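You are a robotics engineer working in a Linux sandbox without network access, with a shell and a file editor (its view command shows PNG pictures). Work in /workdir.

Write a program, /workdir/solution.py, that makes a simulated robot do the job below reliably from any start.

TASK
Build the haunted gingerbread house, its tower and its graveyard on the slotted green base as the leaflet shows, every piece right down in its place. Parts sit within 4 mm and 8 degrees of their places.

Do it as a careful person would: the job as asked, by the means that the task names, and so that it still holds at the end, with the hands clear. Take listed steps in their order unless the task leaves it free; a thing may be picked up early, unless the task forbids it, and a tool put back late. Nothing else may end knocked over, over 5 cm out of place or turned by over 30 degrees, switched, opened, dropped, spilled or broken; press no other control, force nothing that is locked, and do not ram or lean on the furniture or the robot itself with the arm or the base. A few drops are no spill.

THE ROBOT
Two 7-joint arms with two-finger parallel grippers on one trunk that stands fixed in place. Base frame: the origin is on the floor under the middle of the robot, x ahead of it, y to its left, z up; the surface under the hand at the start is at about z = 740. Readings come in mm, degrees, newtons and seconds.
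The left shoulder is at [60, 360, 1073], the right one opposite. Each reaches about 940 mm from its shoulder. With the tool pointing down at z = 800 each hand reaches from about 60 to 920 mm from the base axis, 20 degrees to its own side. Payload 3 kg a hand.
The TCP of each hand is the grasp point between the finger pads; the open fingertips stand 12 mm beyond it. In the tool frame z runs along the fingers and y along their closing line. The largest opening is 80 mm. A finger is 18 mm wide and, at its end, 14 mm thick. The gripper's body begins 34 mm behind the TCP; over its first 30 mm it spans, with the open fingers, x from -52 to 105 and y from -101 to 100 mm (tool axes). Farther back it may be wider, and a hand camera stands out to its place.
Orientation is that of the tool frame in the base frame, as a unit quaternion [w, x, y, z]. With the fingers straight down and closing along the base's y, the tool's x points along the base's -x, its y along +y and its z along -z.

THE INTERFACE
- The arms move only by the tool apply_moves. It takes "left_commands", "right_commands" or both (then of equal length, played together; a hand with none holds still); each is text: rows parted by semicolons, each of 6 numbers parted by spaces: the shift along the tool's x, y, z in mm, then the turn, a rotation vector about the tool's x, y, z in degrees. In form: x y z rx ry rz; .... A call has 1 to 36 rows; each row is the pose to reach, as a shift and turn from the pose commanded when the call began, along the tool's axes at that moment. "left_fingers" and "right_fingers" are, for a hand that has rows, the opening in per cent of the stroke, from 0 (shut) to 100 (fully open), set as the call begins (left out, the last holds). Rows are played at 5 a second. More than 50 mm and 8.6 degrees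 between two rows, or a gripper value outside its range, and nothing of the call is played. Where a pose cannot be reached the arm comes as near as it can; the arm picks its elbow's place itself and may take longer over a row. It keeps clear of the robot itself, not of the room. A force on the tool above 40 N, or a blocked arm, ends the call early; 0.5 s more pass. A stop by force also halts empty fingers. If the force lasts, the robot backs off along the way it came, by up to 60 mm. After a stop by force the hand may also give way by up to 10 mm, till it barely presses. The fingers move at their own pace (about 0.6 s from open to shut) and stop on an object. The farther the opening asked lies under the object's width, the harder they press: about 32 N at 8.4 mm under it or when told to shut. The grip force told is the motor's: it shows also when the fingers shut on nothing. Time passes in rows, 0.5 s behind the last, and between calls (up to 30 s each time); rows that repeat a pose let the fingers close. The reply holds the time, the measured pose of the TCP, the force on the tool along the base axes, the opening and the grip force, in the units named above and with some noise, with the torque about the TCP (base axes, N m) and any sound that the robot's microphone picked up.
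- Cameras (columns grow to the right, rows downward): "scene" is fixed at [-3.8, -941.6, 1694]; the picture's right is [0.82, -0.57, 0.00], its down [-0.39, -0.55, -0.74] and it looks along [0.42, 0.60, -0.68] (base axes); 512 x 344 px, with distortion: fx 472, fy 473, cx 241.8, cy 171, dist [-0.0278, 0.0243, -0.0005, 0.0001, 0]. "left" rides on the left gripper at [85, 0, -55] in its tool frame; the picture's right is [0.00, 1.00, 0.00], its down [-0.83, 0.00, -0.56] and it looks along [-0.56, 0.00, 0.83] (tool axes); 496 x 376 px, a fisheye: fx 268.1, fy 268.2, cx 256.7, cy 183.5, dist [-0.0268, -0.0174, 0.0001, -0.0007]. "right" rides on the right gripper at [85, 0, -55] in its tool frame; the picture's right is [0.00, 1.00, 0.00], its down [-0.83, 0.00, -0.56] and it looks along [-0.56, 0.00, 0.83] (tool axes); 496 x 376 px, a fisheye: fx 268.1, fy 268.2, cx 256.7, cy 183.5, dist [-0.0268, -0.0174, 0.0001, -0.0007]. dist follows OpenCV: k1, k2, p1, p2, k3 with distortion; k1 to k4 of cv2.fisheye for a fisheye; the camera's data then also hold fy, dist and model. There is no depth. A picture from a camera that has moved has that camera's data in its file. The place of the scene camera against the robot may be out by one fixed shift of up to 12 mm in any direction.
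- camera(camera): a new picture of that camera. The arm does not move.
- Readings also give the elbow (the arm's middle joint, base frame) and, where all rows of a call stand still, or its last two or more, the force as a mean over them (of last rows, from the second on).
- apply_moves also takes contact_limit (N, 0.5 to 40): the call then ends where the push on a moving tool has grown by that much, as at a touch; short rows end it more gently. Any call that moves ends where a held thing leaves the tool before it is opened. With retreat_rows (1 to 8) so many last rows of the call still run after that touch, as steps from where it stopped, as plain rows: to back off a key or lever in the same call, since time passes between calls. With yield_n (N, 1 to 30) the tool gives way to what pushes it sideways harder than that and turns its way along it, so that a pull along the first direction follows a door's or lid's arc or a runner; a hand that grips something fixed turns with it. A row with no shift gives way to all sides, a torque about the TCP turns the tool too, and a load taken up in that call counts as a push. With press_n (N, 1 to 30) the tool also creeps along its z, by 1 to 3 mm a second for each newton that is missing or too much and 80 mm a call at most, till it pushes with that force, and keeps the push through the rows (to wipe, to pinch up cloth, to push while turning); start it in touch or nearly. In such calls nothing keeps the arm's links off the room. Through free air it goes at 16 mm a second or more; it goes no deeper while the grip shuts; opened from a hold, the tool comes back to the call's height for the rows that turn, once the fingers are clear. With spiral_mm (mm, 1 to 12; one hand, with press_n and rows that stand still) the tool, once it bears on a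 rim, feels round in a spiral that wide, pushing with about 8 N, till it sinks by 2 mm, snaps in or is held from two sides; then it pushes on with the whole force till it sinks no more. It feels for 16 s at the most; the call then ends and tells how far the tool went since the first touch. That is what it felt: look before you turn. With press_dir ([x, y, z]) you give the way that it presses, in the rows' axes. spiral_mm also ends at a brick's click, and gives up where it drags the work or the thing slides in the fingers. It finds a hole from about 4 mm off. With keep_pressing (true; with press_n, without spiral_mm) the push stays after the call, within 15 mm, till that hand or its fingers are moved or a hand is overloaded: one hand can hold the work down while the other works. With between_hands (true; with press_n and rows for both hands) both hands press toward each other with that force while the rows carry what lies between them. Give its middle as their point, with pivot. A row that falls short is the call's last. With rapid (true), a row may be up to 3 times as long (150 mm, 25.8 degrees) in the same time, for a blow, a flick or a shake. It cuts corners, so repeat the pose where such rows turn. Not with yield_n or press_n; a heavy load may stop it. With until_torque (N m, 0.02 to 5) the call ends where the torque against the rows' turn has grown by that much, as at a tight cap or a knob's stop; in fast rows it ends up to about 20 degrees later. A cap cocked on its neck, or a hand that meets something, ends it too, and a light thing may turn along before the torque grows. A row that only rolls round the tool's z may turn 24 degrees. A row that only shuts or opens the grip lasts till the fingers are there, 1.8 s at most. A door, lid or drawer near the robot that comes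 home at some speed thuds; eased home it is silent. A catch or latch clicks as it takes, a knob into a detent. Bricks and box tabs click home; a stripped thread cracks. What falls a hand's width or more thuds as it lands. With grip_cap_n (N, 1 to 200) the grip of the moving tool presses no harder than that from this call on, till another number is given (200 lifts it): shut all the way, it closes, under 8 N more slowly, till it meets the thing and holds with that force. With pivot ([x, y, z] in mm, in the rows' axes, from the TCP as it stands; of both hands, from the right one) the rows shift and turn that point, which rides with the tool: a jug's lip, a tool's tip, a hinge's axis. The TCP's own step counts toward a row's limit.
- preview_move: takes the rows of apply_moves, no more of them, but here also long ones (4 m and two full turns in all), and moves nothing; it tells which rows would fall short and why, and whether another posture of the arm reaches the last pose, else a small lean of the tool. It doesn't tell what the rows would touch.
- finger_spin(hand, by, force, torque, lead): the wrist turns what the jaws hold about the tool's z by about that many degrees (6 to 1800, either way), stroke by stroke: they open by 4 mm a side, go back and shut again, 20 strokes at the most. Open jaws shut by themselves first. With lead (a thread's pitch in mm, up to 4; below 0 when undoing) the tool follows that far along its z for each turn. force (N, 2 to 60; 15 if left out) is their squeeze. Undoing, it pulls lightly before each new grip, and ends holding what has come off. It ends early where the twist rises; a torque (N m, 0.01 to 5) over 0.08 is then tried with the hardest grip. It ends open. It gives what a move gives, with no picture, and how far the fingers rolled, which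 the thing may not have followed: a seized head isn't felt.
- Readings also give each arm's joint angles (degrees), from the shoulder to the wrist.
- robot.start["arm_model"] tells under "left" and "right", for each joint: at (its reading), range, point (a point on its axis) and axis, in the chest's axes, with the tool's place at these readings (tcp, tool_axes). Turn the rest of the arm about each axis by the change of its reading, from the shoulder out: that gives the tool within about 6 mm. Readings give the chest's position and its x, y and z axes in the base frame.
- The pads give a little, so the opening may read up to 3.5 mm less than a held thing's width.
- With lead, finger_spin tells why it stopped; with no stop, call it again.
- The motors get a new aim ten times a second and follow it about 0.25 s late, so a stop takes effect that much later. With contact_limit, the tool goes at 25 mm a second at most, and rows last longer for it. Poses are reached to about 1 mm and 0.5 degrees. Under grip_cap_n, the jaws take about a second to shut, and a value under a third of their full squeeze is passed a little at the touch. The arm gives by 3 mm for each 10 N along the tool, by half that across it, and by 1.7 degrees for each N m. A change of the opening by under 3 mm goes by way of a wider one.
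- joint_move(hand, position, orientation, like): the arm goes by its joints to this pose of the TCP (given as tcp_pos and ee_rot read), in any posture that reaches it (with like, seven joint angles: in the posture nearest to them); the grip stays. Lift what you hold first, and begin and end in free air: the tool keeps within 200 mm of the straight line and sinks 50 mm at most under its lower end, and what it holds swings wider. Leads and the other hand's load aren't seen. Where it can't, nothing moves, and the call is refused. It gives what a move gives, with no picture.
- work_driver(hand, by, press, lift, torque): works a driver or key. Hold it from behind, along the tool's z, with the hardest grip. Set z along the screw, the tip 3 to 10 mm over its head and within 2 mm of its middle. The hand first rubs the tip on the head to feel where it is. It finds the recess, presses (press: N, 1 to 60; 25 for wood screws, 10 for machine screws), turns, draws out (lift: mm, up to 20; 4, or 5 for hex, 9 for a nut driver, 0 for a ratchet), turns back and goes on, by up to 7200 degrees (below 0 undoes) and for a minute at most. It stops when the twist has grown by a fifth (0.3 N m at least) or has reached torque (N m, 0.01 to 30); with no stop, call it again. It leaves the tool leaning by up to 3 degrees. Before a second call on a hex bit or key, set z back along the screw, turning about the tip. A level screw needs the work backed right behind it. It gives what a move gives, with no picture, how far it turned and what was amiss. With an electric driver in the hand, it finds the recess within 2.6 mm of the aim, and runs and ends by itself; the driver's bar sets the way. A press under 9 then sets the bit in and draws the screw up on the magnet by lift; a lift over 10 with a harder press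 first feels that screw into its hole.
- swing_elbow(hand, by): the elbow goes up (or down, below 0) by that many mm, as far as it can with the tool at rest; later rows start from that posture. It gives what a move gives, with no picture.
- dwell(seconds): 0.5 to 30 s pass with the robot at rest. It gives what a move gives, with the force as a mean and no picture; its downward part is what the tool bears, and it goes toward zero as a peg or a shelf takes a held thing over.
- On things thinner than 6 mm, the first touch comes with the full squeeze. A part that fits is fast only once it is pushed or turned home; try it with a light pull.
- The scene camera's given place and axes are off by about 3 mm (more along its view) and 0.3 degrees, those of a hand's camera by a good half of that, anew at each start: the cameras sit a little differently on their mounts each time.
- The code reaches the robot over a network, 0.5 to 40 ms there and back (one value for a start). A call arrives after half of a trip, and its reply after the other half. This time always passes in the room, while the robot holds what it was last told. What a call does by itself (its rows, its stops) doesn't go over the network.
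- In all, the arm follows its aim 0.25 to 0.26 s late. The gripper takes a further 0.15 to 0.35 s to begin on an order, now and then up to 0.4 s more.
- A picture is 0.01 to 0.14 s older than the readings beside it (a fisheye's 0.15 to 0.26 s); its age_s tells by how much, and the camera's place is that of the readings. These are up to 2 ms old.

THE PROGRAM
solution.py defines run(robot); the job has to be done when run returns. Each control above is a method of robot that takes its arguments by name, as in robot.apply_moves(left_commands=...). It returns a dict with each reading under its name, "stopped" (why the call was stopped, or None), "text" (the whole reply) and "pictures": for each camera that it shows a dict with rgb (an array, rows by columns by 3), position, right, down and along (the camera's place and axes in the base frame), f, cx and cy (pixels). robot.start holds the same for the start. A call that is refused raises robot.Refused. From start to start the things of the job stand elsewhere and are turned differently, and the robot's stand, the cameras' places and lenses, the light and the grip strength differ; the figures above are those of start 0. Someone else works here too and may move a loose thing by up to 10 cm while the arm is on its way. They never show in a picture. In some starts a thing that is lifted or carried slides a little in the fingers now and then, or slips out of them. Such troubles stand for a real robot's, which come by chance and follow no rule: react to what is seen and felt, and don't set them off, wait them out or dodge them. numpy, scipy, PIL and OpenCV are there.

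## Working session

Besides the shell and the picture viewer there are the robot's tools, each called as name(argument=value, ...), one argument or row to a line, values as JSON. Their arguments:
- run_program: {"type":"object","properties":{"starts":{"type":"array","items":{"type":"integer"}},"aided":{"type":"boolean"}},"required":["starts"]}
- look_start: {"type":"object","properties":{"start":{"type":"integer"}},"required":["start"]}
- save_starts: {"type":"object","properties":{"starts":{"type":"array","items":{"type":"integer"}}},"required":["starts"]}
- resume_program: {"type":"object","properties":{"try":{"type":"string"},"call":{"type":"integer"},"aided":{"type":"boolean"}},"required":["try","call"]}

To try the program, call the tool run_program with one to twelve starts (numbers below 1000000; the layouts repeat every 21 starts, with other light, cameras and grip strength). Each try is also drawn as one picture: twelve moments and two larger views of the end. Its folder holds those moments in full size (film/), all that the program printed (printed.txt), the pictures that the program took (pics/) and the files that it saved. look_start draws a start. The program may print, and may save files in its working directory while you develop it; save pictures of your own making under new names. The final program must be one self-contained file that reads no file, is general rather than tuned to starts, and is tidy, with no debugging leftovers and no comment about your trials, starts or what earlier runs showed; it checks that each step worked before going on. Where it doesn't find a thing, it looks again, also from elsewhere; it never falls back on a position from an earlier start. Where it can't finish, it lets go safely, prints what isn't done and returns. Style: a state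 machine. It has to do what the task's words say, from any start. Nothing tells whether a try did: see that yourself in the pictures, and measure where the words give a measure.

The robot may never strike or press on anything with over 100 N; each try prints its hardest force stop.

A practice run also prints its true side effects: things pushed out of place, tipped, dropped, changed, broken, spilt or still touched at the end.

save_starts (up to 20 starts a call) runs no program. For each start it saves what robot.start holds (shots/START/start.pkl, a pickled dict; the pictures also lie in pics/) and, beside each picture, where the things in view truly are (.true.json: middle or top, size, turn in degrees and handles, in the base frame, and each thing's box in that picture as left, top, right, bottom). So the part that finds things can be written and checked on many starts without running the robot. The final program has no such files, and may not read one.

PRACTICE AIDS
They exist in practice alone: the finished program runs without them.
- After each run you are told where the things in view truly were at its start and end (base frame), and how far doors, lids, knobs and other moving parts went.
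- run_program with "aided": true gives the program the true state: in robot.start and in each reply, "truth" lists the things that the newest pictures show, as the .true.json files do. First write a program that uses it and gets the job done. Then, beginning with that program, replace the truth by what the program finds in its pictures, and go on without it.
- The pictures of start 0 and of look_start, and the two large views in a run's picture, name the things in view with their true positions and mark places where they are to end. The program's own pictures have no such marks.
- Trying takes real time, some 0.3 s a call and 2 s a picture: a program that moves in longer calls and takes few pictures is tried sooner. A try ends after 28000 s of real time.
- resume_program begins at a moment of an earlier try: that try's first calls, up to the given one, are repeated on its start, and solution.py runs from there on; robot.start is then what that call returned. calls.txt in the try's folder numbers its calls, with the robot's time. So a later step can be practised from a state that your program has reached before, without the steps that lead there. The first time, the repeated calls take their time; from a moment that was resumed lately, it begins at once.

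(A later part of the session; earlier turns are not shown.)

```bash
cd /workdir/dev; cat src/40_world.py src/45_plan.py
```

```text
# ----------------------------------------------------------------------------------------------
# What is on the table
# ----------------------------------------------------------------------------------------------

@dataclass(eq=False)
class Thing:
    """Something on the table. Its pose is None while it has not been seen, and doubt is how far
    that pose may be out. A seated part has its tab or peg in a slot or hole; faced is how
    clearly its marks have been seen; a fallen part may lie anyhow. What is no part always stands at
    its level. Misgrips are the tool's poses at which it could not be picked up, and stopovers
    counts how often it has been let go short of its place."""
    name: str
    shape: Shape
    kind: Kind = None
    pose: np.ndarray = None
    doubt: float = 0.0
    seated: bool = False
    level: float = None
    faced: float = 0.0
    fallen: bool = False
    misgrips: list = field(default_factory=list)
    stopovers: int = 0

    @property
    def middle(self):
        return carry(self.pose, self.shape.middle)


def laid_on(heights, points, poses):
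    """The poses moved up or down until one of the points, given in their frames, touches these heights."""
    points, poses = carry(poses, points), poses.copy()
    poses[..., 2, 3] += (heights(points) - points[..., 2]).max(-1)
    return poses


class World:
    """The things and places of the job, and the path along which the base has yet to be drawn."""

    def __init__(self):
        self.path = []
        self.base, self.bench = Thing("base", BASE, level=BASE_Z), Thing("bench", BENCH, level=RACK_Z)
        self.leaflet = Thing("leaflet", LEAFLET, doubt=4, level=TABLE_Z)
        self.places = leaflet_places()
        self.racks = [Place(0, name, shift(x, y), "bench") for name, x, y in RACK_SLOTS + RACK_HOLES]
        self.parts = [Thing(place.kind, KINDS[place.kind].shape, KINDS[place.kind]) for place in self.places]

    def seen(self, *but):
        things = [self.base, self.bench, self.leaflet] + self.parts
        return [thing for thing in things if thing.pose is not None and thing not in but]

    def copy(self):
        things = [self.base, self.bench, self.leaflet] + self.parts
        return deepcopy(self, {id(fixed): fixed for thing in things for fixed in (thing.shape, thing.kind)})

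    def open_places(self):
        return [place for place in self.places if place.part is None]

    def spare_parts(self, kind=None):
        """The parts, of this kind if one is named, that are not yet in a place of the leaflet."""
        return [part for part in self.parts
                if kind in (None, part.name) and all(place.part is not part for place in self.places)]

    def fill(self, place, part):
        """Notes that the part stands in this place, where it has been seen but upright and right down."""
        goal = self.goal(place)
        heading = yaw_of(part.pose)
        if part.kind.sides != ROUND and part.kind.peg:
            heading = yaw_of(goal) + 360 / part.kind.sides * round((heading - yaw_of(goal)) * part.kind.sides / 360)
        place.part, part.pose = part, shift(*part.pose[:2, 3], goal[2, 3]) @ turn(z=heading)

    def reopen(self, part):
        """Notes that the part is not in a place, and so neither is what rests on it."""
        for place in self.places:
            if place.part is part:
                place.part = None
                for above in self.places:
                    if above.part and above.rests_on(place):
                        self.reopen(above.part)

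    def below(self, place):
        """The place of the part that has the socket for this one, if a part has."""
        return next((other for other in self.places if other.kind == place.on), None)

    def covering_parts(self):
        """The parts that still rest on one that has to be placed anew, the topmost first."""
        places = self.open_places()
        return [part for place in places[::-1] if any(place.rests_on(other) for other in places)
                for part in self.spare_parts(place.kind)
                if part.pose is not None and np.linalg.norm((part.pose - self.goal(place))[:3, 3]) < 35]

    def ground(self, place):
        """The base or the bench, whichever bears this place."""
        return self.base if place.step else self.bench

    def goal(self, place):
        """The pose that the part of this place is to have, as things stand now."""
        below = self.below(place)
        if below is None:
            return self.ground(place).pose @ place.pose
        goal = self.goal(below) @ place.pose
        if below.part is not None:
            goal[:2, 3] = (below.part.pose @ place.pose)[:2, 3]
            if place.on == "roof":
                goal = goal @ turn(z=(yaw_of(below.part.pose) - yaw_of(goal) + 45) % 90 - 45)
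        return goal

    def floor(self, points):
        """The height of the table, mat, rack or base under each point."""
        height = np.full(points.shape[:-1], TABLE_Z)
        for slab in (self.bench, self.base):
            for solid in slab.shape.solids if slab.pose is not None else ():
                local, low, high = carry(inverse(slab.pose), points), solid.corners.min(0), solid.corners.max(0)
                over = ((local[..., :2] > low[:2]) & (local[..., :2] < high[:2])).all(-1)
                height[over] = np.maximum(height[over], slab.pose[2, 3] + high[2])
        return height

    def is_open_table(self, points):
        """Which points are over the table where a part can lie, so not on, under or behind the leaflet."""
        over = TABLE_TOP.outside(carry(inverse(self.bench.pose), points)) < 0
        return over & (self.leaflet.pose is None or LEAFLET_SHADE.outside(carry(inverse(self.leaflet.pose), points)) > 0)

    def laid_down(self, shape, poses):
        return laid_on(self.floor, shape.corners, poses)

    def sockets(self, part):
        """The free slots and holes of the racks and the base in which the part can stand."""
        others = [other.pose[:3, 3] for other in self.seen(part) if other.kind]
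        return [place for place in self.racks + self.places
                if place.on in ("base", "bench") and part.kind.fits(KINDS[place.kind].peg)
                and all(np.linalg.norm(other - self.goal(place)[:3, 3]) > 20 for other in others)]

    def borne_by(self, ground):
        """The parts that are seated on the base, or those on the bench."""
        seated = [part for part in self.seen() if part.seated]
        over = [np.abs(carry(inverse(self.base.pose), part.pose[:3, 3])) < BASE.corners.max(0) for part in seated]
        return [part for part, (x, y, _) in zip(seated, over) if (x and y) == (ground is self.base)]

    def put_ground(self, ground, pose):
        """Gives the base or the bench a new pose; what is seated on it goes along."""
        for part in self.borne_by(ground):
            part.pose = pose @ inverse(ground.pose) @ part.pose
        ground.pose = pose


@lru_cache(maxsize=64)
def heights_of(shape, pose_bytes, doubt):
    """The shape's top as seen from above, on a millimetre grid, and that grid's first corner."""
    pose = np.frombuffer(pose_bytes).reshape(4, 4)
    corners, ceiling = carry(pose, shape.corners)[:, :2], 2000.0
    low, high = np.floor(corners.min(0) - doubt).astype(int), np.ceil(corners.max(0) + doubt).astype(int) + 1
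    grid = np.mgrid[low[0]:high[0], low[1]:high[1]].reshape(2, -1).T
    eyes = carry(inverse(pose), np.column_stack([grid, np.full(len(grid), ceiling)]))
    depth = np.min([solid.entry(eyes, -pose[2:3, :3]) for solid in shape.solids], axis=0)
    heights = np.maximum(ceiling - depth, 0).reshape(high - low).astype(np.float32)
    return cv2.dilate(heights, cv2.getStructuringElement(cv2.MORPH_ELLIPSE, (2 * doubt + 1,) * 2)), low


class Terrain:
    """The heights of the table and of these things on it, to keep the robot clear of them."""
    CORNER, CELLS, MARGINS = np.array([200, -850]), np.array([1050, 1600]), (0, 1, 2, 3, 5, 7, 10, 14, 20)

    def __init__(self, things):
        heights = np.full(self.CELLS, 4 * TABLE_Z, np.int16)
        for thing in things:
            patch, low = heights_of(thing.shape, thing.pose.tobytes(), round(thing.doubt))
            (x, y), (width, depth) = np.clip(low - self.CORNER, 0, self.CELLS - patch.shape), patch.shape
            heights[x:x + width, y:y + depth] = np.maximum(heights[x:x + width, y:y + depth], 4 * patch)
        self.layers = [heights]
        for margin in range(1, self.MARGINS[-1] + 1):
            heights = cv2.dilate(heights, cv2.getStructuringElement(cv2.MORPH_CROSS if margin % 2 else cv2.MORPH_RECT, (3, 3)))
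            if margin in self.MARGINS:
                self.layers.append(heights)

    def cells(self, points):
        return tuple(np.moveaxis(np.clip(np.rint(points[..., :2] - self.CORNER).astype(int), 0, self.CELLS - 1), -1, 0))

    def heights(self, points):
        return self.layers[0][self.cells(points)] / 4

    def room(self, points):
        """For each set of points (the last two axes), its distance from the terrain, up to 20 mm."""
        sets = points.reshape(-1, *points.shape[-2:])
        which, number = np.nonzero(sets[..., 2] < self.layers[0].max() / 4 + self.MARGINS[-1])
        near = sets[which, number]
        x, y = self.cells(near)
        each, doubtful = np.full(len(near), -np.inf), np.arange(len(near))
        for margin, layer in zip(self.MARGINS[::-1], self.layers[::-1]):
            doubtful = doubtful[each[doubtful] < margin]
            above = near[doubtful, 2] - layer[x[doubtful], y[doubtful]] / 4
            each[doubtful] = np.maximum(each[doubtful], np.minimum(margin, above))
        room = np.full(len(sets), float(self.MARGINS[-1]))
        np.minimum.at(room, which, each)
        return room.reshape(points.shape[:-2])

    def finger_room(self, tools, gaps):
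        finger = FINGER_SKIN + np.multiply.outer(np.broadcast_to(gaps, len(tools)) / 2, (0, 1, 0))[:, None]
        return self.room(carry(tools, np.concatenate([finger, finger * MIRROR], 1)))

    def arm_room(self, tools, balls):
        """The room around the hand, less its fingers, and around the arm."""
        under = (balls[:, :, None, :3] + balls[:, :, None, 3:] * UNDERSIDE).reshape(-1, balls.shape[1] * len(UNDERSIDE), 3)
        return np.min([self.room(carry(tools, PALM_SKIN)) - 3.5, self.room(carry(tools, WRIST_SKIN)) - 7,
                       self.room(under) - 5], axis=0)


UNDERSIDE = np.vstack([[(0, 0, -1)]] + [np.column_stack([circle(np.cos(dip), 10), np.full(10, -np.sin(dip))])
                                        for dip in (0, 0.5, 1)])


# ----------------------------------------------------------------------------------------------
# How to take hold of a part and where to put it
# ----------------------------------------------------------------------------------------------

@dataclass
class Stances:
    """An arm at a part in one pose, for every grasp (by side and number): the tool's pose, the
    posture, and the cost and the fingers' opening for picking the part up and for letting it go."""
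    tools: np.ndarray
    joints: np.ndarray
    pick_cost: np.ndarray
    pick_opening: np.ndarray
    put_cost: np.ndarray
    put_opening: np.ndarray


def crowding(room):
    """The cost of having so little room."""
    return np.where(room > 0.4, (np.maximum(0, 7 - room) / 3.5) ** 2, np.inf)


def taking_costs(kind, grasp, width):
    """The cost of each grasp (by side and number) for taking a part over from a hand that holds it with this one."""
    grasps = grasps_of(kind)
    tools = inverse(grasp) @ grasps.tools
    angles = angle_between(tools[..., :3, 2], UP)
    costs = np.where((angles > 70) & (angles < 170), grasps.costs / 2 + (np.maximum(0, angles - 120) / 40) ** 2, np.inf)
    live = np.isfinite(costs)
    costs[live] += crowding(gripper_gaps(width, tools[live], np.broadcast_to(grasps.widths, live.shape)[live]) - 2)
    return costs


@cache
def passing_costs(kind):
    """The taking costs for each grasp of the kind's first side."""
    grasps = grasps_of(kind)
    return np.array([taking_costs(kind, *grasp) + cost / 2 for *grasp, cost in zip(grasps.tools[0], grasps.widths, grasps.costs)])


def stances(terrain, arm, grasps, pose, seated):
    tools, sides = (pose @ grasps.tools).reshape(-1, 4, 4), len(grasps.tools)
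    widths = np.tile(grasps.widths, sides)
    lean = angle_between(tools[:, :3, 2], -UP)
    cost = np.where(lean < 86, np.tile(grasps.costs, sides) / 2 + (lean / 55) ** 2 + (np.maximum(0, lean - 62) / 10) ** 2, np.inf)
    if not seated:
        slant = np.degrees(np.arcsin(np.abs(tools[:, 2, 1]).clip(0, 1)))
        cost += np.where(slant < 30, (slant / 12) ** 2, np.inf)
    joints, room = np.zeros((len(tools), 7)), np.zeros(len(tools))
    live = np.isfinite(cost)
    joints[live], strain = arm.solve(tools[live])
    cost[live] += np.maximum(strain, arm.solve(shift(z=APPROACH) @ tools[live], joints[live])[1])
    live = np.isfinite(cost)
    balls = arm.balls(joints[live])
    room[live] = np.minimum(terrain.arm_room(tools[live], balls), terrain.arm_room(tools[live] @ shift(z=-APPROACH), balls))
    live &= room > 0
    live[live] = ball_gap(arm.all_balls(joints[live]), arm.rival) > 45
    tables = []
    for slacks in (((18, 0), (11, 0.4), (7, 1.2)), ((10, 0), (6, 0.3), (3.5, 0.8))):
        costs = np.full((len(slacks), len(tools)), np.inf)
        openings = np.minimum(STROKE, widths + np.array(slacks)[:, :1])
        for n, (_, price) in enumerate(slacks):
            rooms = [terrain.finger_room(tools[live] @ shift(z=-back), gaps[live]) + 1.5
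                     for back, gaps in ((0, widths), (0, openings[n]), (APPROACH / 2, openings[n]))]
            tight = np.where(np.min(rooms, axis=0) > 2, np.min(rooms + [room[live]], axis=0), 0)
            costs[n, live] = cost[live] + price + crowding(tight)
        tables += [costs.min(0), openings[costs.argmin(0), np.arange(len(tools))]]
    return Stances(*(table.reshape(sides, -1, *table.shape[1:]) for table in [tools, joints] + tables))


@dataclass
class Leg:
    """One carrying of a part: where it is let go, what each twist there costs later, and by how many of its
    sides it is turned there; the hand, the grasp and its width; and the posture and the opening for picking
    it up or, once it is held, for letting it go; and the seating into which the fingers tip it as they close, if they do.
    If it is let go into the other hand, that hand's leg is the next."""
    cost: float
    part: Thing
    place: Place
    later: np.ndarray
    twist: int
    hand: str
    grasp: np.ndarray
    width: float
    joints: np.ndarray
    opening: float
    seating: int
    next: object = None


def gripped_pose(part, seating):
    return part.kind.seatings(part.pose)[seating] if seating else part.pose


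def cheapest(legs):
    """The cheapest of these legs; None if none of them can be gone."""
    return min((leg for leg in legs if leg and leg.cost < np.inf), key=lambda leg: leg.cost, default=None)
< truncated lines 306-338 >
... - tool[:3, 3], axis=-1) < 9
            alike &= (np.abs(here.tools[..., :3, 1] @ tool[:3, 1]) > 0.9) & (here.tools[..., :3, 2] @ tool[:3, 2] > 0.9)
            here.pick_cost += 1.5 * alike
        return start

    def pick_cost(self):
        return min(here.pick_cost.min() for here in self.start)

    def at(self, pose, seated=True):
        return [stances(self.terrain, self.arms[hand], self.grasps, pose, seated) for hand in HANDS]

    def costs(self, start, end):
        """The cost of each way between two poses: by the twist at the end, hand, side and number."""
        return np.array([[here.pick_cost + np.roll(there.put_cost, -twist, 0) for here, there in zip(start, end)]
                         for twist in range(self.part.kind.sides)])

    def pick_leg(self, costs, place, later=None, twist=0):
        """The leg that begins with the cheapest of these grasps (by hand, side and number)."""
        hand, side, number = np.unravel_index(costs.argmin(), costs.shape)
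        here = self.start[hand]
        return Leg(costs.min(), self.part, place, later, twist, HANDS[hand], self.grasps.tools[side, number],
                   self.grasps.widths[number], here.joints[side, number],
                   min(STROKE, here.pick_opening[side, number] + 25 * bool(self.seating)), self.seating)

    def leg(self, place, end, later):
        """The best leg to this place, given what each twist there costs later."""
        costs = self.costs(self.start, end) + np.reshape(later, (-1, 1, 1, 1))
        twist = costs.min((1, 2, 3)).argmin()
        return self.pick_leg(costs[twist], place, later, twist)

    def passed(self, costs):
        """Given what each grasp (by hand, side and number) costs from then on, the same if the other hand first takes over."""
        return np.array([[(passing_costs(self.part.kind) + np.roll(taken, -side, 0)).min((1, 2)) for side in range(len(taken))]
                         for taken in costs[::-1]]) + self.HANDOVER + self.part.stopovers

    def handover(self, costs):
        """The best leg into the other hand, given what each grasp costs from then on."""
        return self.pick_leg(self.passed(costs) + [here.pick_cost for here in self.start], Place(0, self.part.name, None, "air"))

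    def by_other_hand(self, ends):
        """The first leg of the best way to one of these ends (a place, the stances there and what each twist there
        costs later) on which the part is passed from hand to hand once or twice."""
        costs = np.full((len(HANDS), *self.grasps.tools.shape[:2]), np.inf)
        for place, stances, later in ends:
            for twist, price in enumerate(later if place not in self.barred else ()):
                costs = np.minimum(costs, [np.roll(there.put_cost, -twist, 0) + price for there in stances])
        return self.handover(np.minimum(costs, self.passed(costs)))

    def rests(self):
        """Places on level, free patches beside the base and its path where the part can be laid, in each way and heading."""
        world, part = self.world, self.part
        patches = carry(world.bench.pose, SITES[:, None] + max(26, 0.8 * part.shape.radius) * PATCH)
        patches[..., 2] = world.floor(patches) + 20
        middles = patches[:, 0]
        free = (np.ptp(patches[..., 2], axis=1) == 0) & (self.terrain.room(patches) > 19)
        free &= cdist(middles, [pose[:3, 3] for pose in [world.base.pose, *world.path]]).min(1) > 190
        nearest = np.min([np.linalg.norm(middles - other.middle, axis=1) for other in world.seen(part)], axis=0)
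        merits = np.minimum(nearest, 130) - 0.2 * np.linalg.norm(middles - part.middle, axis=1) - 0.2 * middles[:, 0]
        for _ in range(2):
            if free.any():
                middle = middles[free][merits[free].argmax()]
                free &= np.linalg.norm(middles - middle, axis=1) > 100
                for tilt, heading in product(part.kind.rests[bool(part.kind.peg):], range(0, 360, 60)):
                    pose = shift(*middle) @ turn(z=heading) @ turn(x=tilt) @ shift(*-part.shape.middle)
                    yield Place(0, part.name, inverse(world.bench.pose) @ world.laid_down(part.shape, pose), "bench", False)

    def stopover(self, stop, end, later):
        """A socket, the stances there and, by the part's twist there, the least cost of taking it on to the end."""
        middle = self.at(self.world.goal(stop))
        costs = self.costs(middle, end).min((1, 2, 3))
        least = np.array([np.min(costs + np.roll(later, -twist)) for twist in range(len(later))])
        return stop, middle, least + self.STOPOVER + self.part.stopovers + (stop.on == "base")

    def first_leg(self, place):
        """The first leg of the best way to this place of the leaflet, if there is one. If the direct way is hard, the
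        part may be gripped anew in a socket on the way, or be passed from hand to hand once or twice."""
        end, later = self.at(self.world.goal(place)), heading_costs(self.part)
        ends = [(place, end, later)]
        best = cheapest([self.leg(*ends[0])])
        if max(self.pick_cost(), min(there.put_cost.min() for there in end)) == np.inf:
            return None
        if not best or best.cost > 6 + self.part.stopovers:
            ends += [self.stopover(stop, end, later) for stop in self.world.sockets(self.part)]
            best = cheapest(self.leg(*each) for each in ends)
        if not best or best.cost > 9 + self.part.stopovers:
            best = cheapest([best, self.by_other_hand(ends)])
        return best

    def shelves(self, places):
        """These places as ends, each with the cost of picking the part up there again."""
        middles = [(place, self.at(self.world.goal(place), place.socket)) for place in places]
        return [(place, middle, np.full(self.part.kind.sides, min(there.pick_cost.min() for there in middle)))
                for place, middle in middles]

    def leg_aside(self):
        """The first leg that puts the part aside where it is handy, in a rack if that can be; None if there is none."""
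        ends = self.shelves(socket for socket in self.world.sockets(self.part) if socket.on == "bench")
        return (cheapest(self.leg(*end) for end in ends) or cheapest([self.part.stopovers < 6 and self.by_other_hand(ends)])
                or cheapest(self.leg(*end) for end in self.shelves(self.rests())))


class WaysOn(Ways):
    """The ways in which the part of a leg can be carried on as it sits in the hand, but not to the barred places."""

    def __init__(self, body, leg, barred):
        super().__init__(body.world, body.arms, leg.part)
        self.last, self.barred, self.joints = leg, barred, body.joints(leg.hand)
        self.grasp = inverse(body.loads[leg.hand][1])
        tools = np.array([[leg.part.kind.twist(side) @ self.grasp] for side in range(leg.part.kind.sides)])
        self.held = Grasps(tools, np.array([leg.width]), np.zeros(1))

    def pick_cost(self):
        return 0.0

    def leg(self, place, _, later):
        """The leg to this place. If the fingers would touch down before the part, it is let go a little high."""
        last = self.last
        for rise in (0, 3.5):
            end = stances(self.terrain, self.arms[last.hand], self.held, shift(z=rise) @ self.world.goal(place), place.socket)
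            if np.isfinite(end.put_cost[:, 0] + later).any():
                break
        costs = end.put_cost[:, 0] + later + np.linalg.norm((end.joints[:, 0] - self.joints) * JOINT_WEIGHTS, axis=1) / 150
        twist = np.argmin(costs + 2 * (place is last.place) * (np.arange(len(costs)) != last.twist))
        return replace(last, cost=np.inf if place in self.barred else costs[twist], place=place, later=later, twist=twist,
                       grasp=self.grasp, joints=end.joints[twist, 0], opening=end.put_opening[twist, 0], next=None)

    def meeting(self, grasps):
        """The best pose for the part while the hands hold it with these grasps, its cost, and by hand the postures
        there and a stand-off away."""
        world, shape = self.world, self.part.shape
        across = Rotation.align_vectors([grasps["left"][:3, 2] - grasps["right"][:3, 2]], [(1, 0, 0)])[0]
        poses = world.bench.pose @ MEETINGS @ inverse(pose_of(shape.middle, across.as_matrix()))
        costs = MEETINGS[:, 2, 3] / 60 + 3 * (world.floor(carry(poses, shape.middle[None])[:, 0]) == BASE_Z)
        costs += crowding(self.terrain.room(carry(poses, shape.corners)) - 13)
        postures = {}
        for hand, grasp in grasps.items():
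            arm, tools = self.arms[hand], poses @ grasp
            near = arm.solve(tools)[0]
            for back in (0, STAND_OFF):
                postures[hand, back], strains = arm.solve(tools @ shift(z=-back), near)
                rooms = self.terrain.arm_room(tools @ shift(z=-back), arm.balls(postures[hand, back]))
                costs += strains + crowding(rooms - 6) + (angle_between(tools[:, :3, 2], -UP) / 75) ** 2
        costs += np.linalg.norm((postures[self.last.hand, 0] - self.joints) * JOINT_WEIGHTS, axis=1) / 100
        return poses[costs.argmin()], costs.min(), {key: joints[costs.argmin()] for key, joints in postures.items()}

    def handover(self, costs):
        last, giver, taker = self.last, self.last.hand, OTHER[self.last.hand]
        costs = costs[HANDS.index(taker)] + taking_costs(self.part.kind, self.grasp, last.width)
        for side, number in zip(*np.unravel_index(np.argsort(costs, axis=None)[:5], costs.shape)):
            grasp, width = self.grasps.tools[side, number], self.grasps.widths[number]
            pose, cost, postures = self.meeting({giver: self.grasp, taker: grasp})
            if cost < np.inf:
                leg = replace(last, cost=costs[side, number] + self.HANDOVER + self.part.stopovers, twist=0, grasp=self.grasp,
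                              place=Place(0, self.part.name, inverse(self.world.bench.pose) @ pose, "air"),
                              joints=postures[giver, 0], opening=min(STROKE, last.width + SLACK))
                return replace(leg, next=replace(leg, hand=taker, grasp=grasp, width=width, joints=postures[taker, STAND_OFF],
                                                 opening=min(STROKE, width + SLACK)))
        return None


def best_leg(world, arms, place):
    """The first leg for filling this place with one of the parts seen, if there is one. A panel that is just out
    of reach is tipped towards the hand in its slot."""
    parts = [part for part in world.spare_parts(place.kind) if part.pose is not None]
    there = [part for part in parts if np.linalg.norm((part.pose - world.goal(place))[:3, 3]) < 25]
    return (cheapest(Ways(world, arms, part).first_leg(place) for part in there or parts)
            or cheapest(Ways(world, arms, part, seating).first_leg(place) for part in there or parts if part.seated
                        for seating in range(1, len(part.kind.seatings(part.pose)))))


def rehearsal(world):
    """Fills the open places of a copy of the world one by one, yielding the copy and the place before each."""
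    world = world.copy()
    for place in world.open_places():
        yield world, place
        place.part = world.spare_parts(place.kind)[0]
        place.part.pose, place.part.seated, place.part.doubt = world.goal(place), True, 0


def within_reach(world, arms):
    """Whether the hands can let every part go at its place with ease, as the base now stands."""
    world = world.copy()
    for part in world.spare_parts():
        part.pose = None
    for later, place in rehearsal(world):
        terrain, grasps = Terrain(later.seen()), grasps_of(KINDS[place.kind])
        if all(stances(terrain, arm, grasps, later.goal(place), True).put_cost.min() > 7 for arm in arms.values()):
            return False
    return True


def shut_in(world, arms):
    """The loose parts that will be much harder to pick up in their turn than they are now."""
    parts = []
    for later, place in rehearsal(world):
        part = later.spare_parts(place.kind)[0]
        now = world.parts[later.parts.index(part)]
        if part.pose is not None and not part.seated and (cost := Ways(later, arms, part).pick_cost()) > 3.5:
            parts += [now] * bool(cost > Ways(world, arms, now).pick_cost() + 2)
    return parts


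# ----------------------------------------------------------------------------------------------
# Sliding the base to where the hands can reach all of it
# ----------------------------------------------------------------------------------------------

BASE_RIM = np.unique(BASE.edges["at"][:, :2].round(), axis=0) @ np.eye(2, 3) - 7.5 * UP
BASE_SPOTS = np.array(list(product(range(-54, 55, 3), range(-141, 61, 3), [BASE_Z - RACK_Z])))


def base_path(world, arms):
    """Close poses that lead the base, as clear of the racks as can be, to between them and square to the
    bench. The path is empty if the hands reach all its places where it stands, or if it would jam."""
    if within_reach(world, arms):
        return []
    terrain = Terrain([world.bench] + world.borne_by(world.bench) + [world.leaflet] * (world.leaflet.pose is not None))
    start = inverse(world.bench.pose) @ world.base.pose
    spots, strides = np.array([shift(*spot) for spot in BASE_SPOTS]), cdist(BASE_SPOTS, BASE_SPOTS, "sqeuclidean")
    costs, trail = cdist([start[:3, 3]], BASE_SPOTS, "sqeuclidean")[0], []
    for heading in yaw_of(start) * np.linspace(1.1, -0.3, 80).clip(0, 1):
        poses, totals = world.bench.pose @ spots @ turn(z=heading), costs + strides
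        rooms = terrain.room(carry(poses, BASE_RIM))
        costs = totals.min(1) + np.maximum(0, 9 - rooms) ** 4 + np.maximum(0, poses[:, 0, 3] - 780)
        trail.append((poses, rooms, totals.argmin(1)))
    wish = 0, min(-15, 700 - world.bench.pose[0, 3]), 0
    spot, path = (costs + 4 * cdist([wish], BASE_SPOTS, "sqeuclidean")[0]).argmin(), []
    for poses, rooms, before in trail[::-1]:
        if rooms[spot] < 1:
            return []
        path, spot = [poses[spot]] + path, before[spot]
    return path


def handle_leg(world, arms, place):
    """The leg on which the side wall in this place, gripped low by its ends, draws the base along its path."""
    ways = Ways(world, arms, place.part)
    ends = ways.at(world.path[-1] @ inverse(world.base.pose) @ place.part.pose)
    for here, there in zip(ways.start, ends):
        fit_for_it = (ways.grasps.widths > 2 * PANEL) & (np.abs(there.joints - here.joints)[..., 6] < 150)
        here.pick_cost += np.where(fit_for_it, ways.grasps.tools[0, :, 2, 3] / 10, np.inf)
    return cheapest([ways.leg(place, ends, np.array([0, np.inf]))])


def swept_parts(world):
    """The loose parts that the base would touch on its path."""
    return [part for part in world.spare_parts() if part.pose is not None and not part.seated
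            and Terrain([part]).room(carry(np.array(world.path), BASE_RIM)).min() < 5]
```

```bash
cd /workdir/dev; cat src/90_builder.py
```

```text
# ----------------------------------------------------------------------------------------------
# The job
# ----------------------------------------------------------------------------------------------

class State(Enum):
    SURVEY = auto()
    PLAN = auto()
    FIND = auto()
    PICK = auto()
    DRAW = auto()
    LIFT = auto()
    CARRY = auto()
    HAND_OVER = auto()
    INSERT = auto()
    CHECK = auto()
    INSPECT = auto()
    RECOVER = auto()
    FINISH = auto()
    DONE = auto()


# Where a part may wait to be measured, in the frame of its goal.
HOVERS = [(x, y, z) for z in (22, 36, 60, 100) for x, y in ((0, 0), (0, 8), (0, -8), (8, 0), (-8, 0))]
TOUCH, PRESS = 6.0, 9.0
PATIENCE, MOST_STEPS = 3, 90


class Builder:
    """The state machine. Each state is a method that returns the next one."""

    def __init__(self, robot):
        self.world = World()
        self.body = Body(robot, self.world)
        self.eyes = Eyes(self.body)
        self.leg = self.origin = self.trusted = None
        self.early, self.barred, self.counts = [], [], Counter()

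    def run(self):
        state = State.SURVEY
        while state is not State.DONE:
            if self.count(len(self.world.open_places())) > MOST_STEPS:
                state = State.FINISH
            try:
                state = getattr(self, state.name.lower())()
            except (Setback, self.body.robot.Refused) as setback:
                print(f"{state.name.lower()}: {setback}")
                state = State.DONE if state is State.FINISH else State.RECOVER
        for place in self.world.open_places():
            print(f"not done: step {place.step}, {place.kind}")

    def count(self, event):
        """Counts an event and returns how often it has now happened."""
        self.counts[event] += 1
        return self.counts[event]

    def survey(self):
        """Finds everything, and the way along which the base has to be drawn, if it has."""
        world = self.world
        self.eyes.survey((-40, 0, 40)[self.count("survey") % 3])
        if any(part.pose is None for part in world.parts) and self.count(("missing", len(world.open_places()))) == 1:
            return State.SURVEY
        world.path = base_path(world, self.body.arms) if world.places[1].part is None and self.counts["draw"] < 3 else []
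        self.early = None
        return State.PLAN

    def plan(self):
        """Chooses the next leg: a part that is in the way, the base, or the leaflet's next part."""
        world, arms = self.world, self.body.arms
        if not world.open_places():
            return State.INSPECT
        if self.early is None:
            self.early = world.covering_parts() or (swept_parts(world) if world.path else shut_in(world, arms))
        while self.early:
            part = self.early[0]
            self.leg = part.pose is not None and self.count(part) < 6 and Ways(world, arms, part).leg_aside()
            if self.leg:
                return State.PICK
            self.early.remove(part)
        if world.path and world.places[0].part:
            self.leg = handle_leg(world, arms, world.places[0])
            if self.leg:
                return State.PICK
            world.path = []
        self.leg = best_leg(world, arms, world.open_places()[0])
        if self.leg:
            return State.PICK
        return State.SURVEY if self.count(("no way", world.open_places()[0])) < 4 else State.FINISH

    def find(self):
        """Looks for a part that is not where it was thought to be."""
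        part, self.early, before = self.leg.part, None, self.leg.part.middle
        self.world.reopen(part)
        if self.eyes.find_again(part):
            self.trusted = part if np.linalg.norm(part.middle - before) < 4 else None
            return State.PLAN
        part.pose, part.fallen = None, True
        return State.SURVEY

    def pick(self):
        """Checks from close by where the part is, and grips it."""
        body, leg = self.body, self.leg
        hand, part, planned = leg.hand, leg.part, gripped_pose(leg.part, leg.seating) @ leg.grasp
        hover = planned @ shift(z=-APPROACH)
        body.park(OTHER[hand])
        part.misgrips.append(planned)
        body.travel(hand, body.arms[hand].solve(hover[None], leg.joints[None])[0][0], leg.opening)
        part.misgrips.pop()
        if not self.eyes.confirm(part, self.eyes.look(hand)) and part is not self.trusted:
            return State.FIND
        tool = gripped_pose(part, leg.seating) @ leg.grasp
        distance, angle = apart(planned, tool)
        if distance > 5 or angle > 10:
            return State.PLAN
        met, self.trusted = self.reach_for(tool), None
        if not met:
            body.fingers(hand, 0)
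        if met or not -5 < body.gap(hand) - leg.width < 3:
            print(f"pick: the fingers {'met something at' if met else 'did not close on'} the {part.name}")
            part.misgrips.append(tool)
            part.fallen = not part.seated
            body.fingers(hand, leg.opening)
            body.slide(hand, hover, 15)
            return State.FIND
        offset = twisted(twist_of(inverse(tool) @ body.tool(hand)) * (1, 0, 1, 0, 1, 0))
        body.loads[hand], self.barred, self.counts["setback"] = (part, inverse(leg.grasp @ offset)), [], 0
        return State.DRAW if self.world.path and leg.place.part is part else State.LIFT

    def reach_for(self, tool):
        """Brings the open fingers to this pose, or by touch to just above the floor if they are to be that
        low. Returns why they were stopped before, if they were."""
        body, hand = self.body, self.leg.hand
        low = Terrain([self.world.bench, self.world.base]).finger_room(tool[None], self.leg.opening)[0] < 2.5
        met = body.slide(hand, tool @ shift(z=-28), 15) or body.slide(hand, shift(z=2 * low) @ tool, 5, contact_limit=TOUCH)
        if met:
            return met
        body.settle(hand, shift(z=2 * low) @ tool, 0.7)
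        if low and body.slide(hand, shift(z=-3) @ tool, 1, contact_limit=2):
            body.slide(hand, shift(z=0.6) @ body.tool(hand))
        return None

    def draw(self):
        """Draws the base along its path by the side wall in the hand."""
        body, world, hand = self.body, self.world, self.leg.hand
        handle = inverse(world.base.pose) @ body.tool(hand)
        self.count("draw")
        stopped = body.play(hand, [pose @ handle for pose in world.path], contact_limit=20)
        reached = body.tool(hand) @ inverse(handle)
        world.put_ground(world.base, shift(*reached[:2, 3], BASE_Z) @ turn(z=yaw_of(reached)))
        self.let_go(self.leg.opening)
        world.reopen(self.leg.part)
        if stopped:
            print(f"draw: the base did not go all the way: {stopped}")
        return State.SURVEY

    def lift(self):
        """Lifts the gripped part clear."""
        body, hand, part = self.body, self.leg.hand, self.leg.part
        self.origin = Place(0, part.name, inverse(self.world.bench.pose) @ part.pose, "bench", part.seated)
        part.seated, part.doubt = False, 0
        part.misgrips.append(body.tool(hand))
        body.play(hand, [shift(z=z) @ body.tool(hand) for z in (4, 10, 20, APPROACH)])
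        self.keep_hold()
        part.misgrips, part.fallen = [], False
        return State.CARRY

    def holds(self):
        """Whether the leg's part is in the fingers."""
        self.body.place_loads()
        return self.body.gap(self.leg.hand) > 3

    def keep_hold(self):
        if not self.holds():
            raise Setback(f"the {self.leg.part.name} has left the fingers")

    def goal(self):
        return self.world.goal(self.leg.place) @ self.leg.part.kind.twist(self.leg.twist)

    def take_aim(self):
        """Chooses how the part is let go as it now sits in the fingers, and another place if that has become hard."""
        ways, last, due = WaysOn(self.body, self.leg, self.barred), self.leg, self.world.open_places()[0]
        leg = last.place.on != "air" and ways.leg(last.place, None, heading_costs(last.part) if last.place is due else last.later)
        if not leg or leg.cost > last.cost + 5:
            leg = cheapest([leg, ways.first_leg(due) if due.kind == last.part.name else None]) or ways.leg_aside()
        leg = leg or cheapest([ways.leg(self.origin, None, 0)])
        if not leg:
            raise Setback(f"there is nowhere to put the {last.part.name} as it is held")
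        self.leg = leg

    def hover_posture(self):
        """A posture that holds the part over its goal, with some room around it."""
        body, hand, goal = self.body, self.leg.hand, self.goal()
        level = turn(z=yaw_of(goal))[:3, :3]
        tools = np.array([shift(*(level @ hover)) @ goal @ inverse(body.loads[hand][1]) for hover in HOVERS])
        postures, strains = body.arms[hand].solve(tools, np.tile(self.leg.joints, (len(tools), 1)))
        rooms = body.room_along(hand, postures, body.terrain(), body.arms[OTHER[hand]].trunk, [self.leg.width])
        return postures[np.where(np.isfinite(strains), np.minimum(rooms, 5), -np.inf).argmax()]

    def carry(self):
        """Brings the part over its goal, where both cameras measure the one against the other."""
        body, eyes, hand, part = self.body, self.eyes, self.leg.hand, self.leg.part
        self.take_aim()
        body.travel(hand, self.leg.joints if self.leg.next else self.hover_posture())
        self.keep_hold()
        watcher = eyes.move_to_see([OTHER[hand]], part, [unit(part.middle - eyes.lens(each)[:3, 3])
                                                         for each in (HANDS if self.counts["setback"] else [hand])])
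        views = eyes.look(hand, *[watcher] * bool(watcher))
        self.keep_hold()
        ground, below = self.world.ground(self.leg.place), self.world.below(self.leg.place)
        if not eyes.follow_ground(ground, views):
            raise Setback(f"the {ground.name} is not where it was")
        if below and not (eyes.confirm(below.part, views, 150) and below.part.seated):
            if self.counts["setback"] >= PATIENCE - 1:
                self.world.reopen(below.part)
            raise Setback(f"the {below.kind} is not in its place")
        if not eyes.measure_load(hand, views) and not self.counts["setback"]:
            raise Setback(f"the {part.name} does not show in the fingers")
        self.take_aim()
        goal = self.goal()
        aside, angle = np.linalg.norm((goal - part.pose)[:2, 3]), apart(goal, part.pose)[1]
        if self.leg.next:
            return State.HAND_OVER
        return State.INSERT if aside < 14 and angle < 12 else State.CARRY

    def hand_over(self):
        """Holds the part out for the other hand, and lets go once that has closed on it."""
        body, part, giving, taking = self.body, self.leg.part, self.leg, self.leg.next
        body.travel(giving.hand, giving.joints)
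        self.keep_hold()
        body.travel(taking.hand, taking.joints, taking.opening)
        tool = part.pose @ taking.grasp
        met = body.slide(taking.hand, tool @ shift(z=-APPROACH), 30) or body.slide(taking.hand, tool, 5, contact_limit=TOUCH)
        if not met:
            body.fingers(taking.hand, 0)
        if met or not -5 < body.gap(taking.hand) - taking.width < 3:
            body.fingers(taking.hand, taking.opening)
            body.slide(taking.hand, tool @ shift(z=-STAND_OFF), 15)
            raise Setback(f"the {taking.hand} hand did not get hold of the {part.name}")
        self.let_go(giving.opening, STAND_OFF)
        self.leg, part.stopovers = taking, part.stopovers + 1
        body.loads[taking.hand] = part, inverse(taking.grasp)
        return State.CARRY

    def insert(self):
        """Lowers the part until it touches; if it is not down yet, presses and feels for the socket."""
        body, hand, part, socket = self.body, self.leg.hand, self.leg.part, self.leg.place.socket
        tool = self.goal() @ inverse(body.loads[hand][1])
        hover, above = body.tool(hand), shift(z=PEG + 3) @ tool

        def height():
            return body.tool(hand)[2, 3] - tool[2, 3]

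        def press(**options):
            down = body.tool(hand)[:3, :3].T @ -UP
            body.play(hand, [body.tool(hand)], press_n=PRESS, press_dir=down.round(4).tolist(), **options)

        stopped = body.slide(hand, shift(z=max(height(), PEG + 6)) @ tool, 5, contact_limit=TOUCH)
        stopped = stopped or body.slide(hand, above, 4, contact_limit=TOUCH)
        if not stopped:
            body.settle(hand, above, 0.3)
            body.slide(hand, shift(z=-4) @ tool, 2, contact_limit=TOUCH if socket else 3)
        self.keep_hold()
        for low, high, options in ((2, PEG + 4, {}), (PEG / 2, PEG + 4, {"spiral_mm": 4}), (2, PEG / 2, {})):
            if socket and low < height() < high:
                press(**options)
        self.keep_hold()
        short = height()
        if short > PEG / 2:
            body.slide(hand, shift(z=hover[2, 3] - body.tool(hand)[2, 3]) @ body.tool(hand), 8)
            raise Setback(f"the {part.name} stopped {short:.0f} mm short")
        self.let_go(self.leg.opening)
        part.seated = socket
        return State.CHECK

    def let_go(self, opening, away=APPROACH):
        """Opens the fingers and draws them back, at least so far and until no piece of the part is between them."""
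        body, hand = self.body, self.leg.hand
        skin = carry(body.loads[hand][1], self.leg.part.shape.skin)
        away = max(away, TIP_Z + 8 - skin[np.abs(skin[:, 0]) < 14, 2].min(initial=0))
        body.fingers(hand, opening)
        body.loads[hand] = None
        body.play(hand, [body.tool(hand) @ shift(z=-back) for back in (4, 12, *np.linspace(24, away, 1 + int(away / 20)))])

    def check(self):
        """Looks whether the part that was let go sits right; only then is its place filled."""
        eyes, part, place = self.eyes, self.leg.part, self.leg.place
        if place is not self.world.open_places()[0]:
            part.stopovers, self.early = part.stopovers + 1, None
        if not place.socket:
            part.doubt = 2
            return State.PLAN
        views = eyes.look(*[hand for hand in HANDS if hand == self.leg.hand or not self.body.is_parked(hand)])
        eyes.follow_ground(self.world.ground(place), views)
        right = eyes.measure_seat(part, self.goal(), views)
        if right is None:
            part.fallen = True
            return State.FIND
        if not right:
            print(f"check: the {part.name} does not sit right")
        elif place is self.world.open_places()[0] and place.kind == part.name and self.faces_right(part, place):
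            self.world.fill(place, part)
        return State.PLAN

    def faces_right(self, part, place):
        """Whether a part with one face looks the way that the leaflet shows, or can be turned no better."""
        if part.kind.faces > 1:
            return True
        part.faced = 0.0
        self.eyes.find_face(part, [])
        return part.faced < FACED or self.count("face") > 3 or apart(part.pose, self.world.goal(place))[1] < 6

    def inspect(self):
        """Looks the finished work over. A part that no longer sits right is placed again."""
        world, eyes, views = self.world, self.eyes, []
        for _ in range(3):
            views += eyes.look_closely(world.base, views, distances=(300, 380))
        eyes.follow_ground(world.base, views)
        for place in world.places[::-1]:
            part, above = place.part, [other for other in world.places if other.rests_on(place)]
            goal = world.goal(place)
            goal = goal @ turn(z=(yaw_of(part.pose) - yaw_of(goal)) * (part.kind.sides > 2))
            verdict = judge(views, part.shape, part.pose, world.seen(part))
            looks_right = verdict.edges > 0.6 or verdict.seen < 100 or any(other.kind == "roof" for other in above)
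            if looks_right and apart(part.pose, goal)[0] < 3 and all(other.part for other in above):
                continue
            if not eyes.measure_seat(part, goal, views, 3.6, 6):
                print(f"inspect: the {part.name} no longer sits right")
                world.reopen(part)
        self.early = None
        return State.PLAN if world.open_places() and self.count("inspect") < 3 else State.FINISH

    def recover(self):
        """After a setback: goes on with the part if it is still held, else looks for it or at everything."""
        body = self.body
        body.rest()
        if not any(body.loads.values()):
            return State.SURVEY
        if self.holds() and self.count("setback") < 3 * PATIENCE:
            self.barred += [self.leg.place] * (self.counts["setback"] % PATIENCE == 0)
            return State.CARRY
        part = self.leg.part
        self.set_down()
        part.pose, part.doubt, part.fallen = self.world.laid_down(part.shape, part.pose), 15, True
        return State.FIND

    def set_down(self):
        """Lowers what is still in the fingers until it touches, and lets go."""
        body, hand = self.body, self.leg.hand
        if self.holds():
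            body.slide(hand, shift(z=-300) @ body.tool(hand), 5, contact_limit=3)
            body.place_loads()
            self.let_go(min(STROKE, body.gap(hand) + 10))
        else:
            body.loads[hand] = None
            body.fingers(hand, 12)

    def finish(self):
        """Lets go and takes the hands away."""
        if any(self.body.loads.values()):
            self.set_down()
        for hand in HANDS:
            self.body.park(hand)
        return State.DONE


def run(robot):
    Builder(robot).run()
```

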